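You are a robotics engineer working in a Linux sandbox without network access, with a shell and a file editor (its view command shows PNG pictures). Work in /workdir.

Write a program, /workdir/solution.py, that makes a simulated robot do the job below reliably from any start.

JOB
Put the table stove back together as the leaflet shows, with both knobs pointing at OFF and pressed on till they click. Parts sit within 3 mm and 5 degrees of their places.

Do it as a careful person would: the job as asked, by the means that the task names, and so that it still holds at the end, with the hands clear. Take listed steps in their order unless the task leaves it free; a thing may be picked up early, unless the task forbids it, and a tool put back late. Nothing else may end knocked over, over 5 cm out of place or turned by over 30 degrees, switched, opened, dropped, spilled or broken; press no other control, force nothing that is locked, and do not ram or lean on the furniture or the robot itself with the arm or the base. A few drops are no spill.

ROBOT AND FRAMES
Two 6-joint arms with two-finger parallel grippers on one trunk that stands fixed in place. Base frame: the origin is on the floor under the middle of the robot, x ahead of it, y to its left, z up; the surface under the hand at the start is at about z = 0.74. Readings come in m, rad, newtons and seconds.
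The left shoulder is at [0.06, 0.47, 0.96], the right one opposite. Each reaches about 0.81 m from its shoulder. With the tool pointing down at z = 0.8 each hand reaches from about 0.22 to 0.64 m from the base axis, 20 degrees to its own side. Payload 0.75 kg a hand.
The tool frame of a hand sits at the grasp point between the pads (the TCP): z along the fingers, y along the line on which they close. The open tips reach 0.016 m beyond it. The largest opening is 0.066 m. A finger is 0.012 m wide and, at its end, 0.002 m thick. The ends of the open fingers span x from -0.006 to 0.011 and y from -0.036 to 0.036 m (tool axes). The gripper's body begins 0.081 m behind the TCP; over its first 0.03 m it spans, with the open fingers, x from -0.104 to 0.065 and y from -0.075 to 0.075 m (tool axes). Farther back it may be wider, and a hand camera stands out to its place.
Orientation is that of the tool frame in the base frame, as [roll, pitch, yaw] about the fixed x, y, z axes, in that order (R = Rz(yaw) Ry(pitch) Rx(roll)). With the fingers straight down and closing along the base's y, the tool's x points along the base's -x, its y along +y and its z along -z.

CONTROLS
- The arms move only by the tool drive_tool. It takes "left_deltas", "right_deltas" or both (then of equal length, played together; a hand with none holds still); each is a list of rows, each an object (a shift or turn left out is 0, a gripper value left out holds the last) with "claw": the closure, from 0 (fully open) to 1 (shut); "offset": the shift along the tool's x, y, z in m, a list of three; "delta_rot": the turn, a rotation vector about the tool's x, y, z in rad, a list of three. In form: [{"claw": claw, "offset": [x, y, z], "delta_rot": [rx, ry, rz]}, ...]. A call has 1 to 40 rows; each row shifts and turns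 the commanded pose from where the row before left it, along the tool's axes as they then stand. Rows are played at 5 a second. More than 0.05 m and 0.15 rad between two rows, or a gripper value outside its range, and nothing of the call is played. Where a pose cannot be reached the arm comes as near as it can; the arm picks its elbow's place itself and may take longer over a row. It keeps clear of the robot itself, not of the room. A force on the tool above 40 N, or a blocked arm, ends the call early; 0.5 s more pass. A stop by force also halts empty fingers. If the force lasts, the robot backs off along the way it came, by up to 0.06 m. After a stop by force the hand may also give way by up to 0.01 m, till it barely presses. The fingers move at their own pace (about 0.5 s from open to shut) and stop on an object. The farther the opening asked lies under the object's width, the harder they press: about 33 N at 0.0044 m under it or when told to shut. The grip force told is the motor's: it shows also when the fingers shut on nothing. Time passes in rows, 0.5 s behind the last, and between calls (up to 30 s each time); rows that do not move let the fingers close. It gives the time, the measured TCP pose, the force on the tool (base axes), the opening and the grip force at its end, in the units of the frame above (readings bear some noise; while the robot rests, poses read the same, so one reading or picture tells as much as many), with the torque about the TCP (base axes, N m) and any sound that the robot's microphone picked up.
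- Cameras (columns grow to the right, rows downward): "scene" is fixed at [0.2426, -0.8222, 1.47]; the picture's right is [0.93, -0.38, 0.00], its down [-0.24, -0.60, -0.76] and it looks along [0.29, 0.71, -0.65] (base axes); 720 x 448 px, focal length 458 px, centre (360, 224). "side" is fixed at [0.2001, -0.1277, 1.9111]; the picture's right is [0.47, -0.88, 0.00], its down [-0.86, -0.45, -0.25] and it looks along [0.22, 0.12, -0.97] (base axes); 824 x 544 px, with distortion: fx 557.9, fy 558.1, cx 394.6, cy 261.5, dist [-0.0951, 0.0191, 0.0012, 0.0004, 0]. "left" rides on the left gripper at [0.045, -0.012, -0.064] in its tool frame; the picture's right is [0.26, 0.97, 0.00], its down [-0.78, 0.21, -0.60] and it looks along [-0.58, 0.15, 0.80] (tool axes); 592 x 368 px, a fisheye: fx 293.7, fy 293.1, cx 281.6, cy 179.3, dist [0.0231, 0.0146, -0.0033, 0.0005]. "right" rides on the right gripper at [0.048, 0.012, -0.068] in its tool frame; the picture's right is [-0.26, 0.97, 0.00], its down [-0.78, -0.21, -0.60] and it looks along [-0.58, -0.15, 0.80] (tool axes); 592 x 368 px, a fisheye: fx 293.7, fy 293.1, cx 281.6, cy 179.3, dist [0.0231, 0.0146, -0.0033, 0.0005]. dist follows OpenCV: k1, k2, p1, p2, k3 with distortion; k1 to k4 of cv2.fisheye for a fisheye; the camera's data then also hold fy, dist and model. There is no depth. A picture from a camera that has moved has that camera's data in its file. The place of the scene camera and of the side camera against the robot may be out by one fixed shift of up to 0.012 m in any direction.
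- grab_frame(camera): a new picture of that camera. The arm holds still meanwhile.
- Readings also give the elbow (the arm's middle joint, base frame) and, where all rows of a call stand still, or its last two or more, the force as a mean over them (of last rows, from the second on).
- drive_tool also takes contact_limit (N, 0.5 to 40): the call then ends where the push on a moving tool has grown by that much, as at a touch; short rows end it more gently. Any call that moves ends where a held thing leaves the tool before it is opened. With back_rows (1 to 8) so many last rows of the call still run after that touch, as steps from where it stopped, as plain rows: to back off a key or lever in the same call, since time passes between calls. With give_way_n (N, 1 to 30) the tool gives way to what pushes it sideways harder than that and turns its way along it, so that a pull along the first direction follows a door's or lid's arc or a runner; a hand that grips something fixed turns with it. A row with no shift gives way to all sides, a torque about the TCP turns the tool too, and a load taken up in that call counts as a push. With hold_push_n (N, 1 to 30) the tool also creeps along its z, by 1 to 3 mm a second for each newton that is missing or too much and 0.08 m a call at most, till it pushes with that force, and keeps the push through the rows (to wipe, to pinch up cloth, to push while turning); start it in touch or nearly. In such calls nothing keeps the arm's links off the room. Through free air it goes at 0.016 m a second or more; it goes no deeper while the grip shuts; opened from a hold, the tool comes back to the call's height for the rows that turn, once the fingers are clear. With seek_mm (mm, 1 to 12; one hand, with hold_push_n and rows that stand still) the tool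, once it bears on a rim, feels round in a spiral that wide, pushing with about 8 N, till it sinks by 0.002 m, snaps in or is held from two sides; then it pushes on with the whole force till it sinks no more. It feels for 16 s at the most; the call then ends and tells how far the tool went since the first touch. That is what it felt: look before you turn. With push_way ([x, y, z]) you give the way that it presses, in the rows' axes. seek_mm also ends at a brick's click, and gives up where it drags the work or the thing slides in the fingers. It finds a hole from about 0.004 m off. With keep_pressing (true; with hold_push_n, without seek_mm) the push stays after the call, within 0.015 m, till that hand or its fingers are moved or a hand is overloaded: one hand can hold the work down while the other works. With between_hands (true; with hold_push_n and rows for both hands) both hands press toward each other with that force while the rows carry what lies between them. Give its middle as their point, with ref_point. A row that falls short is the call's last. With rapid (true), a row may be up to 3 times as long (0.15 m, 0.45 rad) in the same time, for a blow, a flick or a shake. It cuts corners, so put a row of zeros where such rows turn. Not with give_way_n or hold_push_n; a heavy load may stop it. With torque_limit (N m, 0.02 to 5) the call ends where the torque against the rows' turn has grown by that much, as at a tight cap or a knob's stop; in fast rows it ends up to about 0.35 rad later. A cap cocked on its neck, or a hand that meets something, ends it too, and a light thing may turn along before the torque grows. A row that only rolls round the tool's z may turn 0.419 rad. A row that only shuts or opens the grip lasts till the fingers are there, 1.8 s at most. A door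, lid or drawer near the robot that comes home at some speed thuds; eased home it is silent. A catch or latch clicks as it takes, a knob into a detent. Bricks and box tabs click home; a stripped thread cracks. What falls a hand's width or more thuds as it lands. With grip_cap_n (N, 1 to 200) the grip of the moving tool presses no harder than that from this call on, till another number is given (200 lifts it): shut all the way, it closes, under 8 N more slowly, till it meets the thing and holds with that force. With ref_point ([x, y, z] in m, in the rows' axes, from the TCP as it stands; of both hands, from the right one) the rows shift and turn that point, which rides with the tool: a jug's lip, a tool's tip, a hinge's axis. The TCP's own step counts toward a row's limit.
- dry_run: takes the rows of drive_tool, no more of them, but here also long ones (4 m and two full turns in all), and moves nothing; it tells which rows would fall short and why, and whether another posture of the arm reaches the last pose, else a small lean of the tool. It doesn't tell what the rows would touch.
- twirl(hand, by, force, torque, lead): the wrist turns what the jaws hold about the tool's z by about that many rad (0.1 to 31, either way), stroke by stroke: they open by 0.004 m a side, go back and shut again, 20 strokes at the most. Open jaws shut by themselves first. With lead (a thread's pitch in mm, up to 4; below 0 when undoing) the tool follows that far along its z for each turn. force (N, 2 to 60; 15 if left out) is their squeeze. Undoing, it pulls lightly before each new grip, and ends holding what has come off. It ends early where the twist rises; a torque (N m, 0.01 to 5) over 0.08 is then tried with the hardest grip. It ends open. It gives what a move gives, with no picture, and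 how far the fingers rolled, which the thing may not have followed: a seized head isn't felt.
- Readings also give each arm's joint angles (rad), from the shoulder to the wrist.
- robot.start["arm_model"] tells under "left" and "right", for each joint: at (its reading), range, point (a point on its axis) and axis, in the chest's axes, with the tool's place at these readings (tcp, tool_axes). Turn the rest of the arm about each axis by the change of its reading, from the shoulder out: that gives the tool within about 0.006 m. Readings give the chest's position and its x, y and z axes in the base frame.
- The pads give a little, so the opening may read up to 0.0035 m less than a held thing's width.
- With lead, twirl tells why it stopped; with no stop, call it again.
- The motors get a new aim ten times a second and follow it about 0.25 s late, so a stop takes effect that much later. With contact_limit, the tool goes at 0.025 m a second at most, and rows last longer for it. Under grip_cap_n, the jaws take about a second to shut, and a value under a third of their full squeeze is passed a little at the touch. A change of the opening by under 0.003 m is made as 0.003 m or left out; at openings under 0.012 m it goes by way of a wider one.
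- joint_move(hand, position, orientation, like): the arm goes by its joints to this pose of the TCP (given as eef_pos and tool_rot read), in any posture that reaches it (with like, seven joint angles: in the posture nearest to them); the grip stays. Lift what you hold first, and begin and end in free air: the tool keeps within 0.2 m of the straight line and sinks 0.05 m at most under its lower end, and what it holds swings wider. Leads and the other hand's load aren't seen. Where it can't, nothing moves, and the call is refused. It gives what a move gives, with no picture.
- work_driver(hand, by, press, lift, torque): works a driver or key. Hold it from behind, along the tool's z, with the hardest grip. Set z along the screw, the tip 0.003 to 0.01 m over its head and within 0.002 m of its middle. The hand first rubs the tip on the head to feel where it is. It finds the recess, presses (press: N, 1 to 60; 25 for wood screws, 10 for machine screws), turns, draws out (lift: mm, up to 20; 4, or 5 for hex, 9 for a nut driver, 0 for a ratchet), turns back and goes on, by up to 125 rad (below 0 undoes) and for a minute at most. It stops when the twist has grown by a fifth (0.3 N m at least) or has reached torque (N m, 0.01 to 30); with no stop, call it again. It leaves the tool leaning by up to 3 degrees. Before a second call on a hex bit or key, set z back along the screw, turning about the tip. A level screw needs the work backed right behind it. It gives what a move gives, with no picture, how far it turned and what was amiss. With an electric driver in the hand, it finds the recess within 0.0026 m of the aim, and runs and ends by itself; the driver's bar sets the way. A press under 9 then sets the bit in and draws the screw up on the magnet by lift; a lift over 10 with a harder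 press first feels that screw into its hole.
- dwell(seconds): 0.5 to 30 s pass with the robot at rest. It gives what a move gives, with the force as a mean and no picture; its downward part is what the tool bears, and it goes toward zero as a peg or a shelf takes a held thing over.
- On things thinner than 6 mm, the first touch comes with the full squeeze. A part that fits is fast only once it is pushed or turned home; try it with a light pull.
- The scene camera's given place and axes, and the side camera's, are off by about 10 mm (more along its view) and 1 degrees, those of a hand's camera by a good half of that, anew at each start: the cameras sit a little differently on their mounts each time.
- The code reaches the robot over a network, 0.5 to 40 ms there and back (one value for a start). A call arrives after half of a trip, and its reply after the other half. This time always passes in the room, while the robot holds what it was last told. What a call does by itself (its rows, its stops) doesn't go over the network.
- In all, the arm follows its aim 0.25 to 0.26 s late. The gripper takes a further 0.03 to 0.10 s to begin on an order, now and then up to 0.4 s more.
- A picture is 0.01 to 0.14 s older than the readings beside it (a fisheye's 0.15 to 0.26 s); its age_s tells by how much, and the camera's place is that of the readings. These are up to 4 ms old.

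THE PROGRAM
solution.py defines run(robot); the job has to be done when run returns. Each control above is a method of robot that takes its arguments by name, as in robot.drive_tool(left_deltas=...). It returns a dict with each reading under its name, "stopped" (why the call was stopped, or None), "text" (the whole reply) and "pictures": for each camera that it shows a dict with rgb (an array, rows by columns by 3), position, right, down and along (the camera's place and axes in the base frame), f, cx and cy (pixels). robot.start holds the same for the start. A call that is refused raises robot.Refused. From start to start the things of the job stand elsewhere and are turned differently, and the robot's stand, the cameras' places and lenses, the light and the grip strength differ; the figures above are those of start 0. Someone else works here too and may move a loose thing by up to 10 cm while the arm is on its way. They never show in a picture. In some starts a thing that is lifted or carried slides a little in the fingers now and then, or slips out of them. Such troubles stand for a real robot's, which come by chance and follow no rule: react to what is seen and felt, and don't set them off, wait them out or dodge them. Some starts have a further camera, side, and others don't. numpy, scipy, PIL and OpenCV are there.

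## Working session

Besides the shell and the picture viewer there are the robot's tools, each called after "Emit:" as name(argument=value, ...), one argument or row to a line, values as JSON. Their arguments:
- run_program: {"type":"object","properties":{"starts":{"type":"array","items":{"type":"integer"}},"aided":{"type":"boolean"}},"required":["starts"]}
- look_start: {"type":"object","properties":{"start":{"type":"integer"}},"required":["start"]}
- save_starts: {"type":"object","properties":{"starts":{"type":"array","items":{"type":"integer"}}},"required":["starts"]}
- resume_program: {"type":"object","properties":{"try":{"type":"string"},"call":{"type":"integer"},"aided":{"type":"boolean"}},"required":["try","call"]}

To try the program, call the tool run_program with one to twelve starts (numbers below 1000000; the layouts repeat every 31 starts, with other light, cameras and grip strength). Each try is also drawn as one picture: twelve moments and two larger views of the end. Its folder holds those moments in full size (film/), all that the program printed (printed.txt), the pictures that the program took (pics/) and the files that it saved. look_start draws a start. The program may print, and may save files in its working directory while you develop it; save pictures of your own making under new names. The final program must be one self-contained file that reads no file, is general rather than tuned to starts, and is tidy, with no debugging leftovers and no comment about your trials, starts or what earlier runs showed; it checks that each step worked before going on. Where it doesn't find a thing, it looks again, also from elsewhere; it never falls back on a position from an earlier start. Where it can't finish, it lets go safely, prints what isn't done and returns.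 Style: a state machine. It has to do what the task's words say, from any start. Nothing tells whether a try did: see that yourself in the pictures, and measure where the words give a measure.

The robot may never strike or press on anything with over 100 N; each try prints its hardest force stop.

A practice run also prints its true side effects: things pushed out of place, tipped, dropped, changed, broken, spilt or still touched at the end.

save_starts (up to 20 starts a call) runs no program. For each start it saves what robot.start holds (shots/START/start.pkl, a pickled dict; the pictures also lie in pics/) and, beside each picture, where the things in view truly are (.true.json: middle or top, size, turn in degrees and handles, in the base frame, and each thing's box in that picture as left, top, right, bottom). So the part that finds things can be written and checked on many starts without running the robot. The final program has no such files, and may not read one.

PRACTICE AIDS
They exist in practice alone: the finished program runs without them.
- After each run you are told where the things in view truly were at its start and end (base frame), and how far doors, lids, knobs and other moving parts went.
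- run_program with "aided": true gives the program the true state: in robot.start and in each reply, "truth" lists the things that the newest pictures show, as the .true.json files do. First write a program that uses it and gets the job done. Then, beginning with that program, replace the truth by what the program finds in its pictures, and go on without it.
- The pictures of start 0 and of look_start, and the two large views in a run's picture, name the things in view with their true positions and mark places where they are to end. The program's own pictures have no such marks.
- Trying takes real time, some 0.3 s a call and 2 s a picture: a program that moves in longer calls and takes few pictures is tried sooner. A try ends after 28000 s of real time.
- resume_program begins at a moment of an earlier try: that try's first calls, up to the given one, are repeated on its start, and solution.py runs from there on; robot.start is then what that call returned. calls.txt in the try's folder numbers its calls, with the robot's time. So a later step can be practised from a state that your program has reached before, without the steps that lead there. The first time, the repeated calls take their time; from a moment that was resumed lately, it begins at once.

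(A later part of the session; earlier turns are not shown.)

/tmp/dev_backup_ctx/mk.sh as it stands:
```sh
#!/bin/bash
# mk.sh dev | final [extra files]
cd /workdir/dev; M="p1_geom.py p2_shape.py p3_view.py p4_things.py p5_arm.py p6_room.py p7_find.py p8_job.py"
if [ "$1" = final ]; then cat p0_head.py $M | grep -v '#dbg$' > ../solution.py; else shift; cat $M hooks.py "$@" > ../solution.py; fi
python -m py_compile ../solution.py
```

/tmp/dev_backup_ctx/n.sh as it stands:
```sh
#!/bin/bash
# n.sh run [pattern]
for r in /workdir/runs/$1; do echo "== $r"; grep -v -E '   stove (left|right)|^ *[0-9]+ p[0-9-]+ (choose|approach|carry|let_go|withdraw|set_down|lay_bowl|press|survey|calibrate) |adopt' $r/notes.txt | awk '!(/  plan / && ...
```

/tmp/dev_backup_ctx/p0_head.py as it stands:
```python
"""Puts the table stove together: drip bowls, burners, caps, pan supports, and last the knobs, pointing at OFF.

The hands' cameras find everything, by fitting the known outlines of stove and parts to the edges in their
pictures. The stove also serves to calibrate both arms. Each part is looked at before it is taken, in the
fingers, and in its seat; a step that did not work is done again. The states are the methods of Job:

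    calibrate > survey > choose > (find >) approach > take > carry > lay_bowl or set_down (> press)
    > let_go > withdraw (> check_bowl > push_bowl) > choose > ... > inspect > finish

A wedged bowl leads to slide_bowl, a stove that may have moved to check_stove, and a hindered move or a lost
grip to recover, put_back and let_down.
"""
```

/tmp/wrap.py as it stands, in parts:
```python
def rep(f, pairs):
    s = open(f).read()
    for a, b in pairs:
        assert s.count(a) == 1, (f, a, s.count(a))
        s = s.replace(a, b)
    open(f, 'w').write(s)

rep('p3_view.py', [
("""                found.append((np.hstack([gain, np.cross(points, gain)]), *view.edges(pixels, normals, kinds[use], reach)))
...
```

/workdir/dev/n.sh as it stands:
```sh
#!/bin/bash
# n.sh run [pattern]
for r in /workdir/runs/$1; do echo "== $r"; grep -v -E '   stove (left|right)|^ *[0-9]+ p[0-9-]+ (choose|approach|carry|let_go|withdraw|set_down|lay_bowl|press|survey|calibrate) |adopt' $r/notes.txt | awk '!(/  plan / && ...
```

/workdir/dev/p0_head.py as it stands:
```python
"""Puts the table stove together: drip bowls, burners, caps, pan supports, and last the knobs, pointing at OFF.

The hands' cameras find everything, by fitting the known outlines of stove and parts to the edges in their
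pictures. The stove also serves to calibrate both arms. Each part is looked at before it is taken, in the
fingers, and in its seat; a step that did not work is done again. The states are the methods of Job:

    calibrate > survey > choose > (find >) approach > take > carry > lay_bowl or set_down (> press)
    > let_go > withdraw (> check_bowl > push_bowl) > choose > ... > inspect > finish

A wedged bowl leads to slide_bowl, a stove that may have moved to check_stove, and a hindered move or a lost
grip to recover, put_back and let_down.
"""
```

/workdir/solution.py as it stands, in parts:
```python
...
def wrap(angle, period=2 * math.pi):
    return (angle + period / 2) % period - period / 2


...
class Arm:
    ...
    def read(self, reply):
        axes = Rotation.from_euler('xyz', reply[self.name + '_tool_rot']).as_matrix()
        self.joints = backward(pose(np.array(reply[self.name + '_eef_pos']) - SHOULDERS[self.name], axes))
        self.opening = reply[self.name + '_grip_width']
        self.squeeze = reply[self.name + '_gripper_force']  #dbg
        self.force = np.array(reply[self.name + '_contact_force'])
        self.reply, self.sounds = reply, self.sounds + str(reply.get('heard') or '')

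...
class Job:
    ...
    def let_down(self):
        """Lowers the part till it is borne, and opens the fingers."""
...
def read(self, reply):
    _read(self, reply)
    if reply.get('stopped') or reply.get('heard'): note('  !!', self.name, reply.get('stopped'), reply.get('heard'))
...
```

```bash
cd /workdir/dev; for s in 103 105 102; do ./n.sh 037_start$s 'TROUBLE|!!|load|NO PLAN|spigot|stove now|recover|find|put_back' | cut -c1-200 | head -50; done
```

```text
== /workdir/runs/037_start103
p23 load w 6.1 q0.87/39 [-1. 1.1 0.4 29.5 -11.1] 
p24 load w 6.1 q0.78/35 [0.4 -1.3 -0.2 -3.1 -11.2] 
p30 load w 5.7 q0.80/66 [-3. -0.8 1.4 3.8 -69.1] 
p31 load w 5.7 q0.69/56 [-0.5 -0.1 -0.2 0.2 2.2] 
p36 load w 44.5 q0.98/50 [-1.8 0.9 0.3 -1.1 -3.3] 
p37 load w 44.5 q0.88/46 [-1.1 -1. -0.5 -0.8 17.3] 
p38 find left small burner
p42 load w 56.9 q0.82/49 [-0.6 -0.6 1. 4.3 7.6] 
p43 load w 56.9 q0.84/52 [-0.3 0.2 0.2 -1.8 2.8] 
p45 spigot 0.21
p46 load w 44.5 q0.64/34 [0.3 0.3 0. -4. 12.5] 
p47 load w 44.5 q0.56/29 [-1.3 -0.4 0.3 7.9 -5.3] 
p48 spigot 0.25
p48 find left small cap
p51 spigot 0.80
p52 load w 56.7 q0.52/29 [2.6 0.3 0.4 -4.3 5.] 
p53 load w 56.7 q0.65/37 [-0.4 -0.4 -1. -2.8 -8.3] 
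p54 spigot 1.12
p56 load w 4.6 q0.96/53 [-0.6 -0.1 0.1 1.5 -2.8] 
p57 load w 4.6 q0.89/49 [-0. -0.3 -0. 2.3 -6.9] 
p60 load w 4.6 q0.90/44 [0.2 -0.2 0.4 2.3 -5.8] 
p61 load w 4.6 q0.92/48 [0.3 0.2 0. -3.6 0.9] 
p64 load w 8.0 q0.71/35 [0.5 -0.7 0.1 -5.5 1.6] 
p65 load w 8.0 q0.86/42 [1.1 0.4 -1. 2.8 1.6] 
p65 !! right None snap
p68 load w 8.0 q0.86/43 [0.3 -0.3 0. -2.9 5.6] 
p69 load w 8.0 q0.88/44 [-0.3 0.1 -0.2 -2.8 3.5] 
p69 !! right None snap
== /workdir/runs/037_start105
p23 load w 5.2 q0.83/49 [7. -1.4 -0.1 -18.1 -2.7] 
p24 load w 5.2 q0.81/48 [-0.3 -0.2 0.5 19.2 10.] 
p29 load w 5.9 q0.93/51 [1.5 -0.3 0.8 4. 69.7] 
p30 load w 5.9 q0.80/40 [0.5 -0.5 -1.5 -32.6 -10.3] 
p34 load w 45.1 q0.80/48 [0.7 -0.2 0.4 1.9 2.6] 
p35 load w 45.1 q0.85/52 [-0.4 0.5 -0.2 1.5 4.5] 
p38 load w 57.0 q0.87/47 [0.7 0.3 2.1 5.3 -0.2] 
p39 load w 56.6 q0.87/47 [-0.1 -0.3 -0.9 1.1 10.1] 
p41 spigot 1.07
p42 load w 44.8 q0.86/50 [1. 0.7 0.6 1.4 -11.6] 
p43 load w 44.8 q0.79/46 [-0.2 -0.3 -0.1 2.2 -6.] 
p44 spigot 1.07
p45 spigot 0.36
p46 load w 56.6 q0.60/35 [0.3 -0. 0.4 -0.9 -1.1] 
p47 load w 56.6 q0.86/51 [-0.1 -0.1 0. -9.7 -4.2] 
p48 spigot 0.32
p50 load w 4.4 q1.00/49 [-0. 0.6 -0. 12.4 1.] 
p51 load w 4.4 q0.88/43 [-0.1 0.1 -0.2 -5. 2.4] 
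p52 load w 4.4 q0.92/45 [-0. -0.2 -0.6 -2.8 2.8] 
p55 load w 4.4 q0.89/68 [0.8 -0.1 -0.2 -2.9 -4.3] 
p56 load w 4.4 q0.82/62 [-0. 0. -0. -0.9 -0.1] 
p59 load w 7.8 q0.86/42 [-0.1 0.4 0.1 5.2 4.3] 
p60 load w 7.8 q0.72/36 [0.3 -0.4 0.4 3.3 4.9] 
p60 !! left None snap
p63 load w 7.8 q0.86/38 [3.2 0. 0.8 -0.4 3.9] 
p64 load w 7.8 q0.91/40 [0.5 -0.4 -0.3 -0.7 2.8] 
p64 !! right None snap
== /workdir/runs/037_start102
p23 load w 5.3 q0.60/50 [-3.4 -2.3 1.7 8.4 5.4] 
p24 load w 5.3 q0.67/57 [2. -1.1 -0. -17.5 11.2] 
p29 load w 5.3 q0.91/61 [-6.9 -0.7 -1. -10.9 6.] 
p30 load w 5.3 q0.83/55 [-0. -0.6 -0.4 10.6 -1.] 
p36 load w 44.9 q0.86/55 [-0.3 1.7 0.7 -5.4 6.] 
p37 load w 44.9 q0.89/57 [-1. -1.7 -0.4 4.1 1.7] 
p40 load w 57.0 q0.93/51 [-0.4 -0.3 0.4 -1.4 2.3] 
p41 load w 57.0 q0.96/52 [-0.3 0.2 -0. -3. 6.7] 
p43 spigot 0.41
p44 load w 44.6 q0.88/49 [0.9 0. 1.4 0.7 -13.4] 
p45 load w 44.6 q0.86/48 [0.4 0.1 -0.1 0.1 -6.6] 
p46 spigot 0.37
p47 spigot 0.19
p48 load w 57.0 q0.58/34 [-0.7 -0.1 -0.2 6. -3.9] 
p49 load w 56.8 q0.87/52 [-0.5 0.2 -0.9 -8.8 3.6] 
p50 spigot 0.29
p52 load w 4.6 q0.94/59 [-0. -0.1 0. 0.7 -2.8] 
p53 load w 4.6 q0.95/62 [-0.9 0.2 -2.9 0.1 65.2] 
p56 load w 4.6 q0.92/56 [-0.3 -0.7 0.2 -2. -2.] 
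p57 load w 4.6 q0.84/51 [-0. 0.6 -0. 1.6 2.] 
p58 load w 4.6 q0.82/50 [0.2 -0.1 -0. -2.3 2.8] 
p61 load w 7.8 q0.98/42 [0.7 0.2 0.1 11. 5.4] 
p62 load w 7.8 q0.91/39 [-0.5 0.1 0.1 0.2 1.5] 
p62 !! left None snap
p65 load w 7.8 q0.88/44 [2.5 -0.4 0.1 -2.8 5.4] 
p66 load w 7.8 q0.90/45 [-0.2 0.1 -0.5 1.8 2.8] 
p66 !! right None snap
```

```bash
cd /workdir/dev; grep -v -E '   stove (left|right)' /workdir/runs/037_start103/notes.txt | sed -n '20,150p' | sed -E 's/ +/ /g' | cut -c1-220
```

```text
 186 p23 load w 6.1 q0.87/39 [ -1. 1.1 0.4 29.5 -11.1] 
 186 p23 carry left drip bowl
 197 p24 load w 6.1 q0.78/35 [ 0.4 -1.3 -0.2 -3.1 -11.2] 
 197 p24 stove q0.90/9 [-0. -0.1 -0. ]
 197 p24 lay_bowl left drip bowl
 204 p24 end miss [ 0.3 -1.1 -0.3] w 6.5 far [ 0.9 -0.5 0. ]
 207 p24 release F [-4.7 5.3 2.1] [ 4.5 -2.9 1.3] [ 16.3 -12.8 -3.8]
 207 p24 withdraw left drip bowl
 212 p25 stove q0.83/30 [-0.4 -0.2 0.3]
 212 p25 after q0.74/73 [ 3.5 -1.2 -1.4] tilt 0.8 yaw -120.0
 212 p25 choose left drip bowl
 212 p25 check_bowl left drip bowl
 220 p26 bowl q0.73/96 jet q0.91/20 [ 2.4 -1.2] [-0.3 0.1 0.2] 
 220 p26 push cost 1.9 lean 45 way [-8.9 4.5]
 220 p26 push_bowl left drip bowl
 229 p26 pushing -0.9 -1.1 [ 6.5 -3.3 -4.1]
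 231 p26 check_bowl left drip bowl
 236 p27 bowl q0.74/98 jet q1.00/22 [ 2.2 -1.1] [-0. 0.5 -0.3] 
 236 p27 push cost 1.9 lean 45 way [-8.9 4.5]
 236 p27 push_bowl left drip bowl
 247 p27 pushing -0.1 -5.8 -1.5 0.5 [-1. -0.7 0.1]
 249 p27 check_bowl left drip bowl
 254 p28 bowl q0.73/96 jet q0.91/20 [ 1. -0.4] [-0.5 0.4 -0.2] 
 254 p28 choose left drip bowl
 254 p28 approach right drip bowl
 254 p28 plan right cost 0.13 lean 25>35 final True
 267 p29 pre right drip bowl s0.76 q0.88/84 at [-183.6 -434.9 -50.8] tilt 0 moved [ 1. -0.3 -0.2]
 267 p29 plan right cost 0.14 lean 25>35 final True
 267 p29 take right drip bowl
 276 p29 closed 12.2 28 [-0.6 -0.3 -0.2]
 281 p30 load w 5.7 q0.80/66 [ -3. -0.8 1.4 3.8 -69.1] 
 281 p30 carry right drip bowl
 292 p31 load w 5.7 q0.69/56 [-0.5 -0.1 -0.2 0.2 2.2] 
 292 p31 stove q1.00/27 [ 0.1 -0.2 0.5]
 292 p31 lay_bowl right drip bowl
 300 p31 end miss [ 0.1 -1. 0.2] w 7.1 far [1. 0.1 0. ]
 302 p31 release F [-3.3 -2.3 4.8] [ 0.7 -0.4 5.2] [10.9 5.2 -1.5]
 302 p31 withdraw right drip bowl
 308 p32 stove q0.84/98 [0.1 0.1 0.5]
 308 p32 after q0.61/79 [ 2.3 -0.7 -0.4] tilt 0.3 yaw -90.0
 308 p32 choose right drip bowl
 308 p32 check_bowl right drip bowl
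 314 p33 bowl q0.70/92 jet q0.82/18 [ 2.2 -0.5] [-0.7 -0.6 0.2] 
 314 p33 push cost 0.6 lean 20 way [-9.8 2.2]
 314 p33 push_bowl right drip bowl
 327 p33 pushing -0.9 -5.9 -3.8 -3.8 -1.1 [ 0.1 -1.8 0.7]
 330 p33 check_bowl right drip bowl
 335 p34 bowl q0.65/87 jet q0.91/20 [-0.7 -0.4] [-0.9 -0.4 0.1] 
 335 p34 choose right drip bowl
 335 p34 approach left small burner
 335 p34 plan left cost 6.53 lean 65>65 final True
 351 p35 pre left small burner s0.66 q0.81/55 at [-230. 233. -47.6] tilt 0 moved [ 1.1 -2.3 -0. ]
 351 p35 plan left cost 6.54 lean 65>65 final True
 351 p35 take left small burner
 362 p35 closed 44.5 29 [ 0.4 -0.4 0.1]
 366 p36 load w 44.5 q0.98/50 [-1.8 0.9 0.3 -1.1 -3.3] 
 366 p36 carry left small burner
 378 p37 load w 44.5 q0.88/46 [-1.1 -1. -0.5 -0.8 17.3] 
 378 p37 stove q0.84/38 [1.6 1.3 0.6]
 378 p37 set_down left small burner
 388 p37 down [-0.6 0.2 0.5] (1.0,-1.1,9.4)F3 (0.8,-0.5,8.4)F2 (-0.5,-0.2,3.7)F3 (-0.8,0.0,-1.2)F4
 389 p37 rest [-0.3 -0.2 -0.5]
 389 p37 let_go left small burner
 390 p37 withdraw left small burner
 395 p38 stove q0.91/49 [1.6 0.9 1. ]
 395 p38 after q0.93/43 [ 0.9 -0.6 -0.3] tilt 0.1 yaw -30.0
 395 p38 choose left small burner
 395 p38 find left small burner
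 410 p40 adopt left small burner s0.71 q0.77/127 at [ 25.5 122.5 -2.3] tilt 1
 410 p40 choose left small burner
 410 p40 approach right large burner
 410 p40 plan right cost 0.61 lean 30>30 final True
 427 p41 pre right large burner s0.66 q0.82/51 at [-207.6 -201.4 -40.7] tilt 0 moved [ 0.4 -0.4 -1.3]
 427 p41 plan right cost 0.61 lean 30>30 final True
 427 p41 take right large burner
 433 p41 closed 56.9 29 [-0.2 -0.7 -1.1]
 438 p42 load w 56.9 q0.82/49 [-0.6 -0.6 1. 4.3 7.6] 
 438 p42 carry right large burner
 448 p43 load w 56.9 q0.84/52 [-0.3 0.2 0.2 -1.8 2.8] 
 448 p43 stove q0.79/11 [-0.5 0.1 0.7]
 448 p43 set_down right large burner
 465 p43 down [-0.7 0.1 -1.2] (0.9,0.5,31.7)F1 (0.8,0.6,29.2)F2 (0.2,0.1,25.5)F2 (-1.9,-2.3,17.8)F2 (-0.8,-1.9,11.2)F1 (1.7,-0.2,7.8)F1 (1.9,-0.2,6.4)F2 (0.8,-0.7,2.3)F1
 472 p43 rest [ 0.3 -0.8 0.4]
 472 p43 let_go right large burner
 473 p43 withdraw right large burner
 478 p44 stove q1.00/18 [-0.3 -0.5 0.1]
 478 p44 after q0.89/49 [ 0.9 0.3 -0.4] tilt 0.4 yaw 20.2
 478 p44 choose right large burner
 478 p44 approach left small cap
 478 p44 plan left cost 5.78 lean 50>60 final True
 494 p45 pre left small cap s0.65 q0.78/57 at [-228.8 118.4 -53.7] tilt 0 moved [ 1.2 -1.4 -0.3]
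 494 p45 spigot 0.21
 494 p45 plan left cost 5.79 lean 50>60 final True
 494 p45 take left small cap
 502 p45 closed 44.5 29 [ 0.3 -0. -0.2]
 507 p46 load w 44.5 q0.64/34 [ 0.3 0.3 0. -4. 12.5] 
 507 p46 carry left small cap
 516 p47 load w 44.5 q0.56/29 [-1.3 -0.4 0.3 7.9 -5.3] 
 516 p47 stove q0.89/24 [-0.1 0.5 0.8]
 516 p47 set_down left small cap
 520 p47 down [ 0.7 -0.1 0.2] (0.7,-1.2,4.3)F2 (0.9,-0.7,2.0)F2
 527 p47 rest [0.3 0.7 1.9]
 527 p47 let_go left small cap
 528 p47 withdraw left small cap
 533 p48 spigot 0.25
 533 p48 stove q0.82/28 [-0.4 0.6 0.4]
 533 p48 after q0.49/26 [-2.7 1.4 -2.1] tilt 8.0 yaw -29.9
 533 p48 choose left small cap
 533 p48 find left small cap
 544 p50 adopt left small cap s0.55 q0.61/91 at [ 24.2 123.2 18.8] tilt 2
 544 p50 choose left small cap
 544 p50 approach right large cap
 544 p50 plan right cost 0.61 lean 30>30 final True
 560 p51 pre right large cap s0.44 q0.54/38 at [-142.5 -303.7 -53.7] tilt 4 moved [-0.4 -1.6 0.4]
 560 p51 spigot 0.80
 560 p51 plan right cost 0.61 lean 30>30 final True
 560 p51 take right large cap
 566 p51 closed 56.7 29 [-0.5 -0.5 0.3]
 571 p52 load w 56.7 q0.52/29 [ 2.6 0.3 0.4 -4.3 5. ] 
 571 p52 carry right large cap
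 580 p53 load w 56.7 q0.65/37 [-0.4 -0.4 -1. -2.8 -8.3] 
 580 p53 stove q1.00/7 [-0.3 -0.4 0.1]
 580 p53 set_down right large cap
 590 p53 down [-0.5 0.5 -0. ] (-1.2,0.9,4.4)F1 (-0.4,1.1,3.8)F2 (-0.3,1.1,1.7)F0
 592 p53 rest [-0.1 0.2 1.1]
 592 p53 let_go right large cap
 593 p53 withdraw right large cap
 598 p54 spigot 1.12
 598 p54 stove q0.94/17 [-0.1 -0.2 0.1]
 598 p54 after q0.81/57 [ 0.1 0.2 -0.8] tilt 0.3 yaw 20.1
 598 p54 choose right large cap
```

```bash
cd /workdir/dev; python - <<'E'
exec(open('/tmp/wrap.py').read().split("rep('p3_view.py'")[0])
rep('p0_head.py', [
("""A wedged bowl leads to slide_bowl, a stove that may have moved to check_stove, and a hindered move or a lost
grip to recover, put_back and let_down.
""", """A wedged bowl leads to slide_bowl, a stove that may have moved to check_stove, and a hindered move or a lost
grip to recover, put_back and let_down. A burner or cap that lies on its side or upside down is, where need be,
first turned upright on a free spot of the stove, by the same states.
""")])
E
./mk.sh final; awk 'length > 120' ../solution.py; grep -n -E 'note|keep\(|dbg|JOB|truth|open\(' ../solution.py; wc -l ../solution.py; python -m pyflakes ../solution.py 2>&1 | head; mkdir -p good_038; cp ../solution.py p*.py good_038/
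```

```text
403:    shift and turn tell how far the truth may be from the prior, along and about the room's axes."""
1787 ../solution.py
python3.13: No module named pyflakes
```

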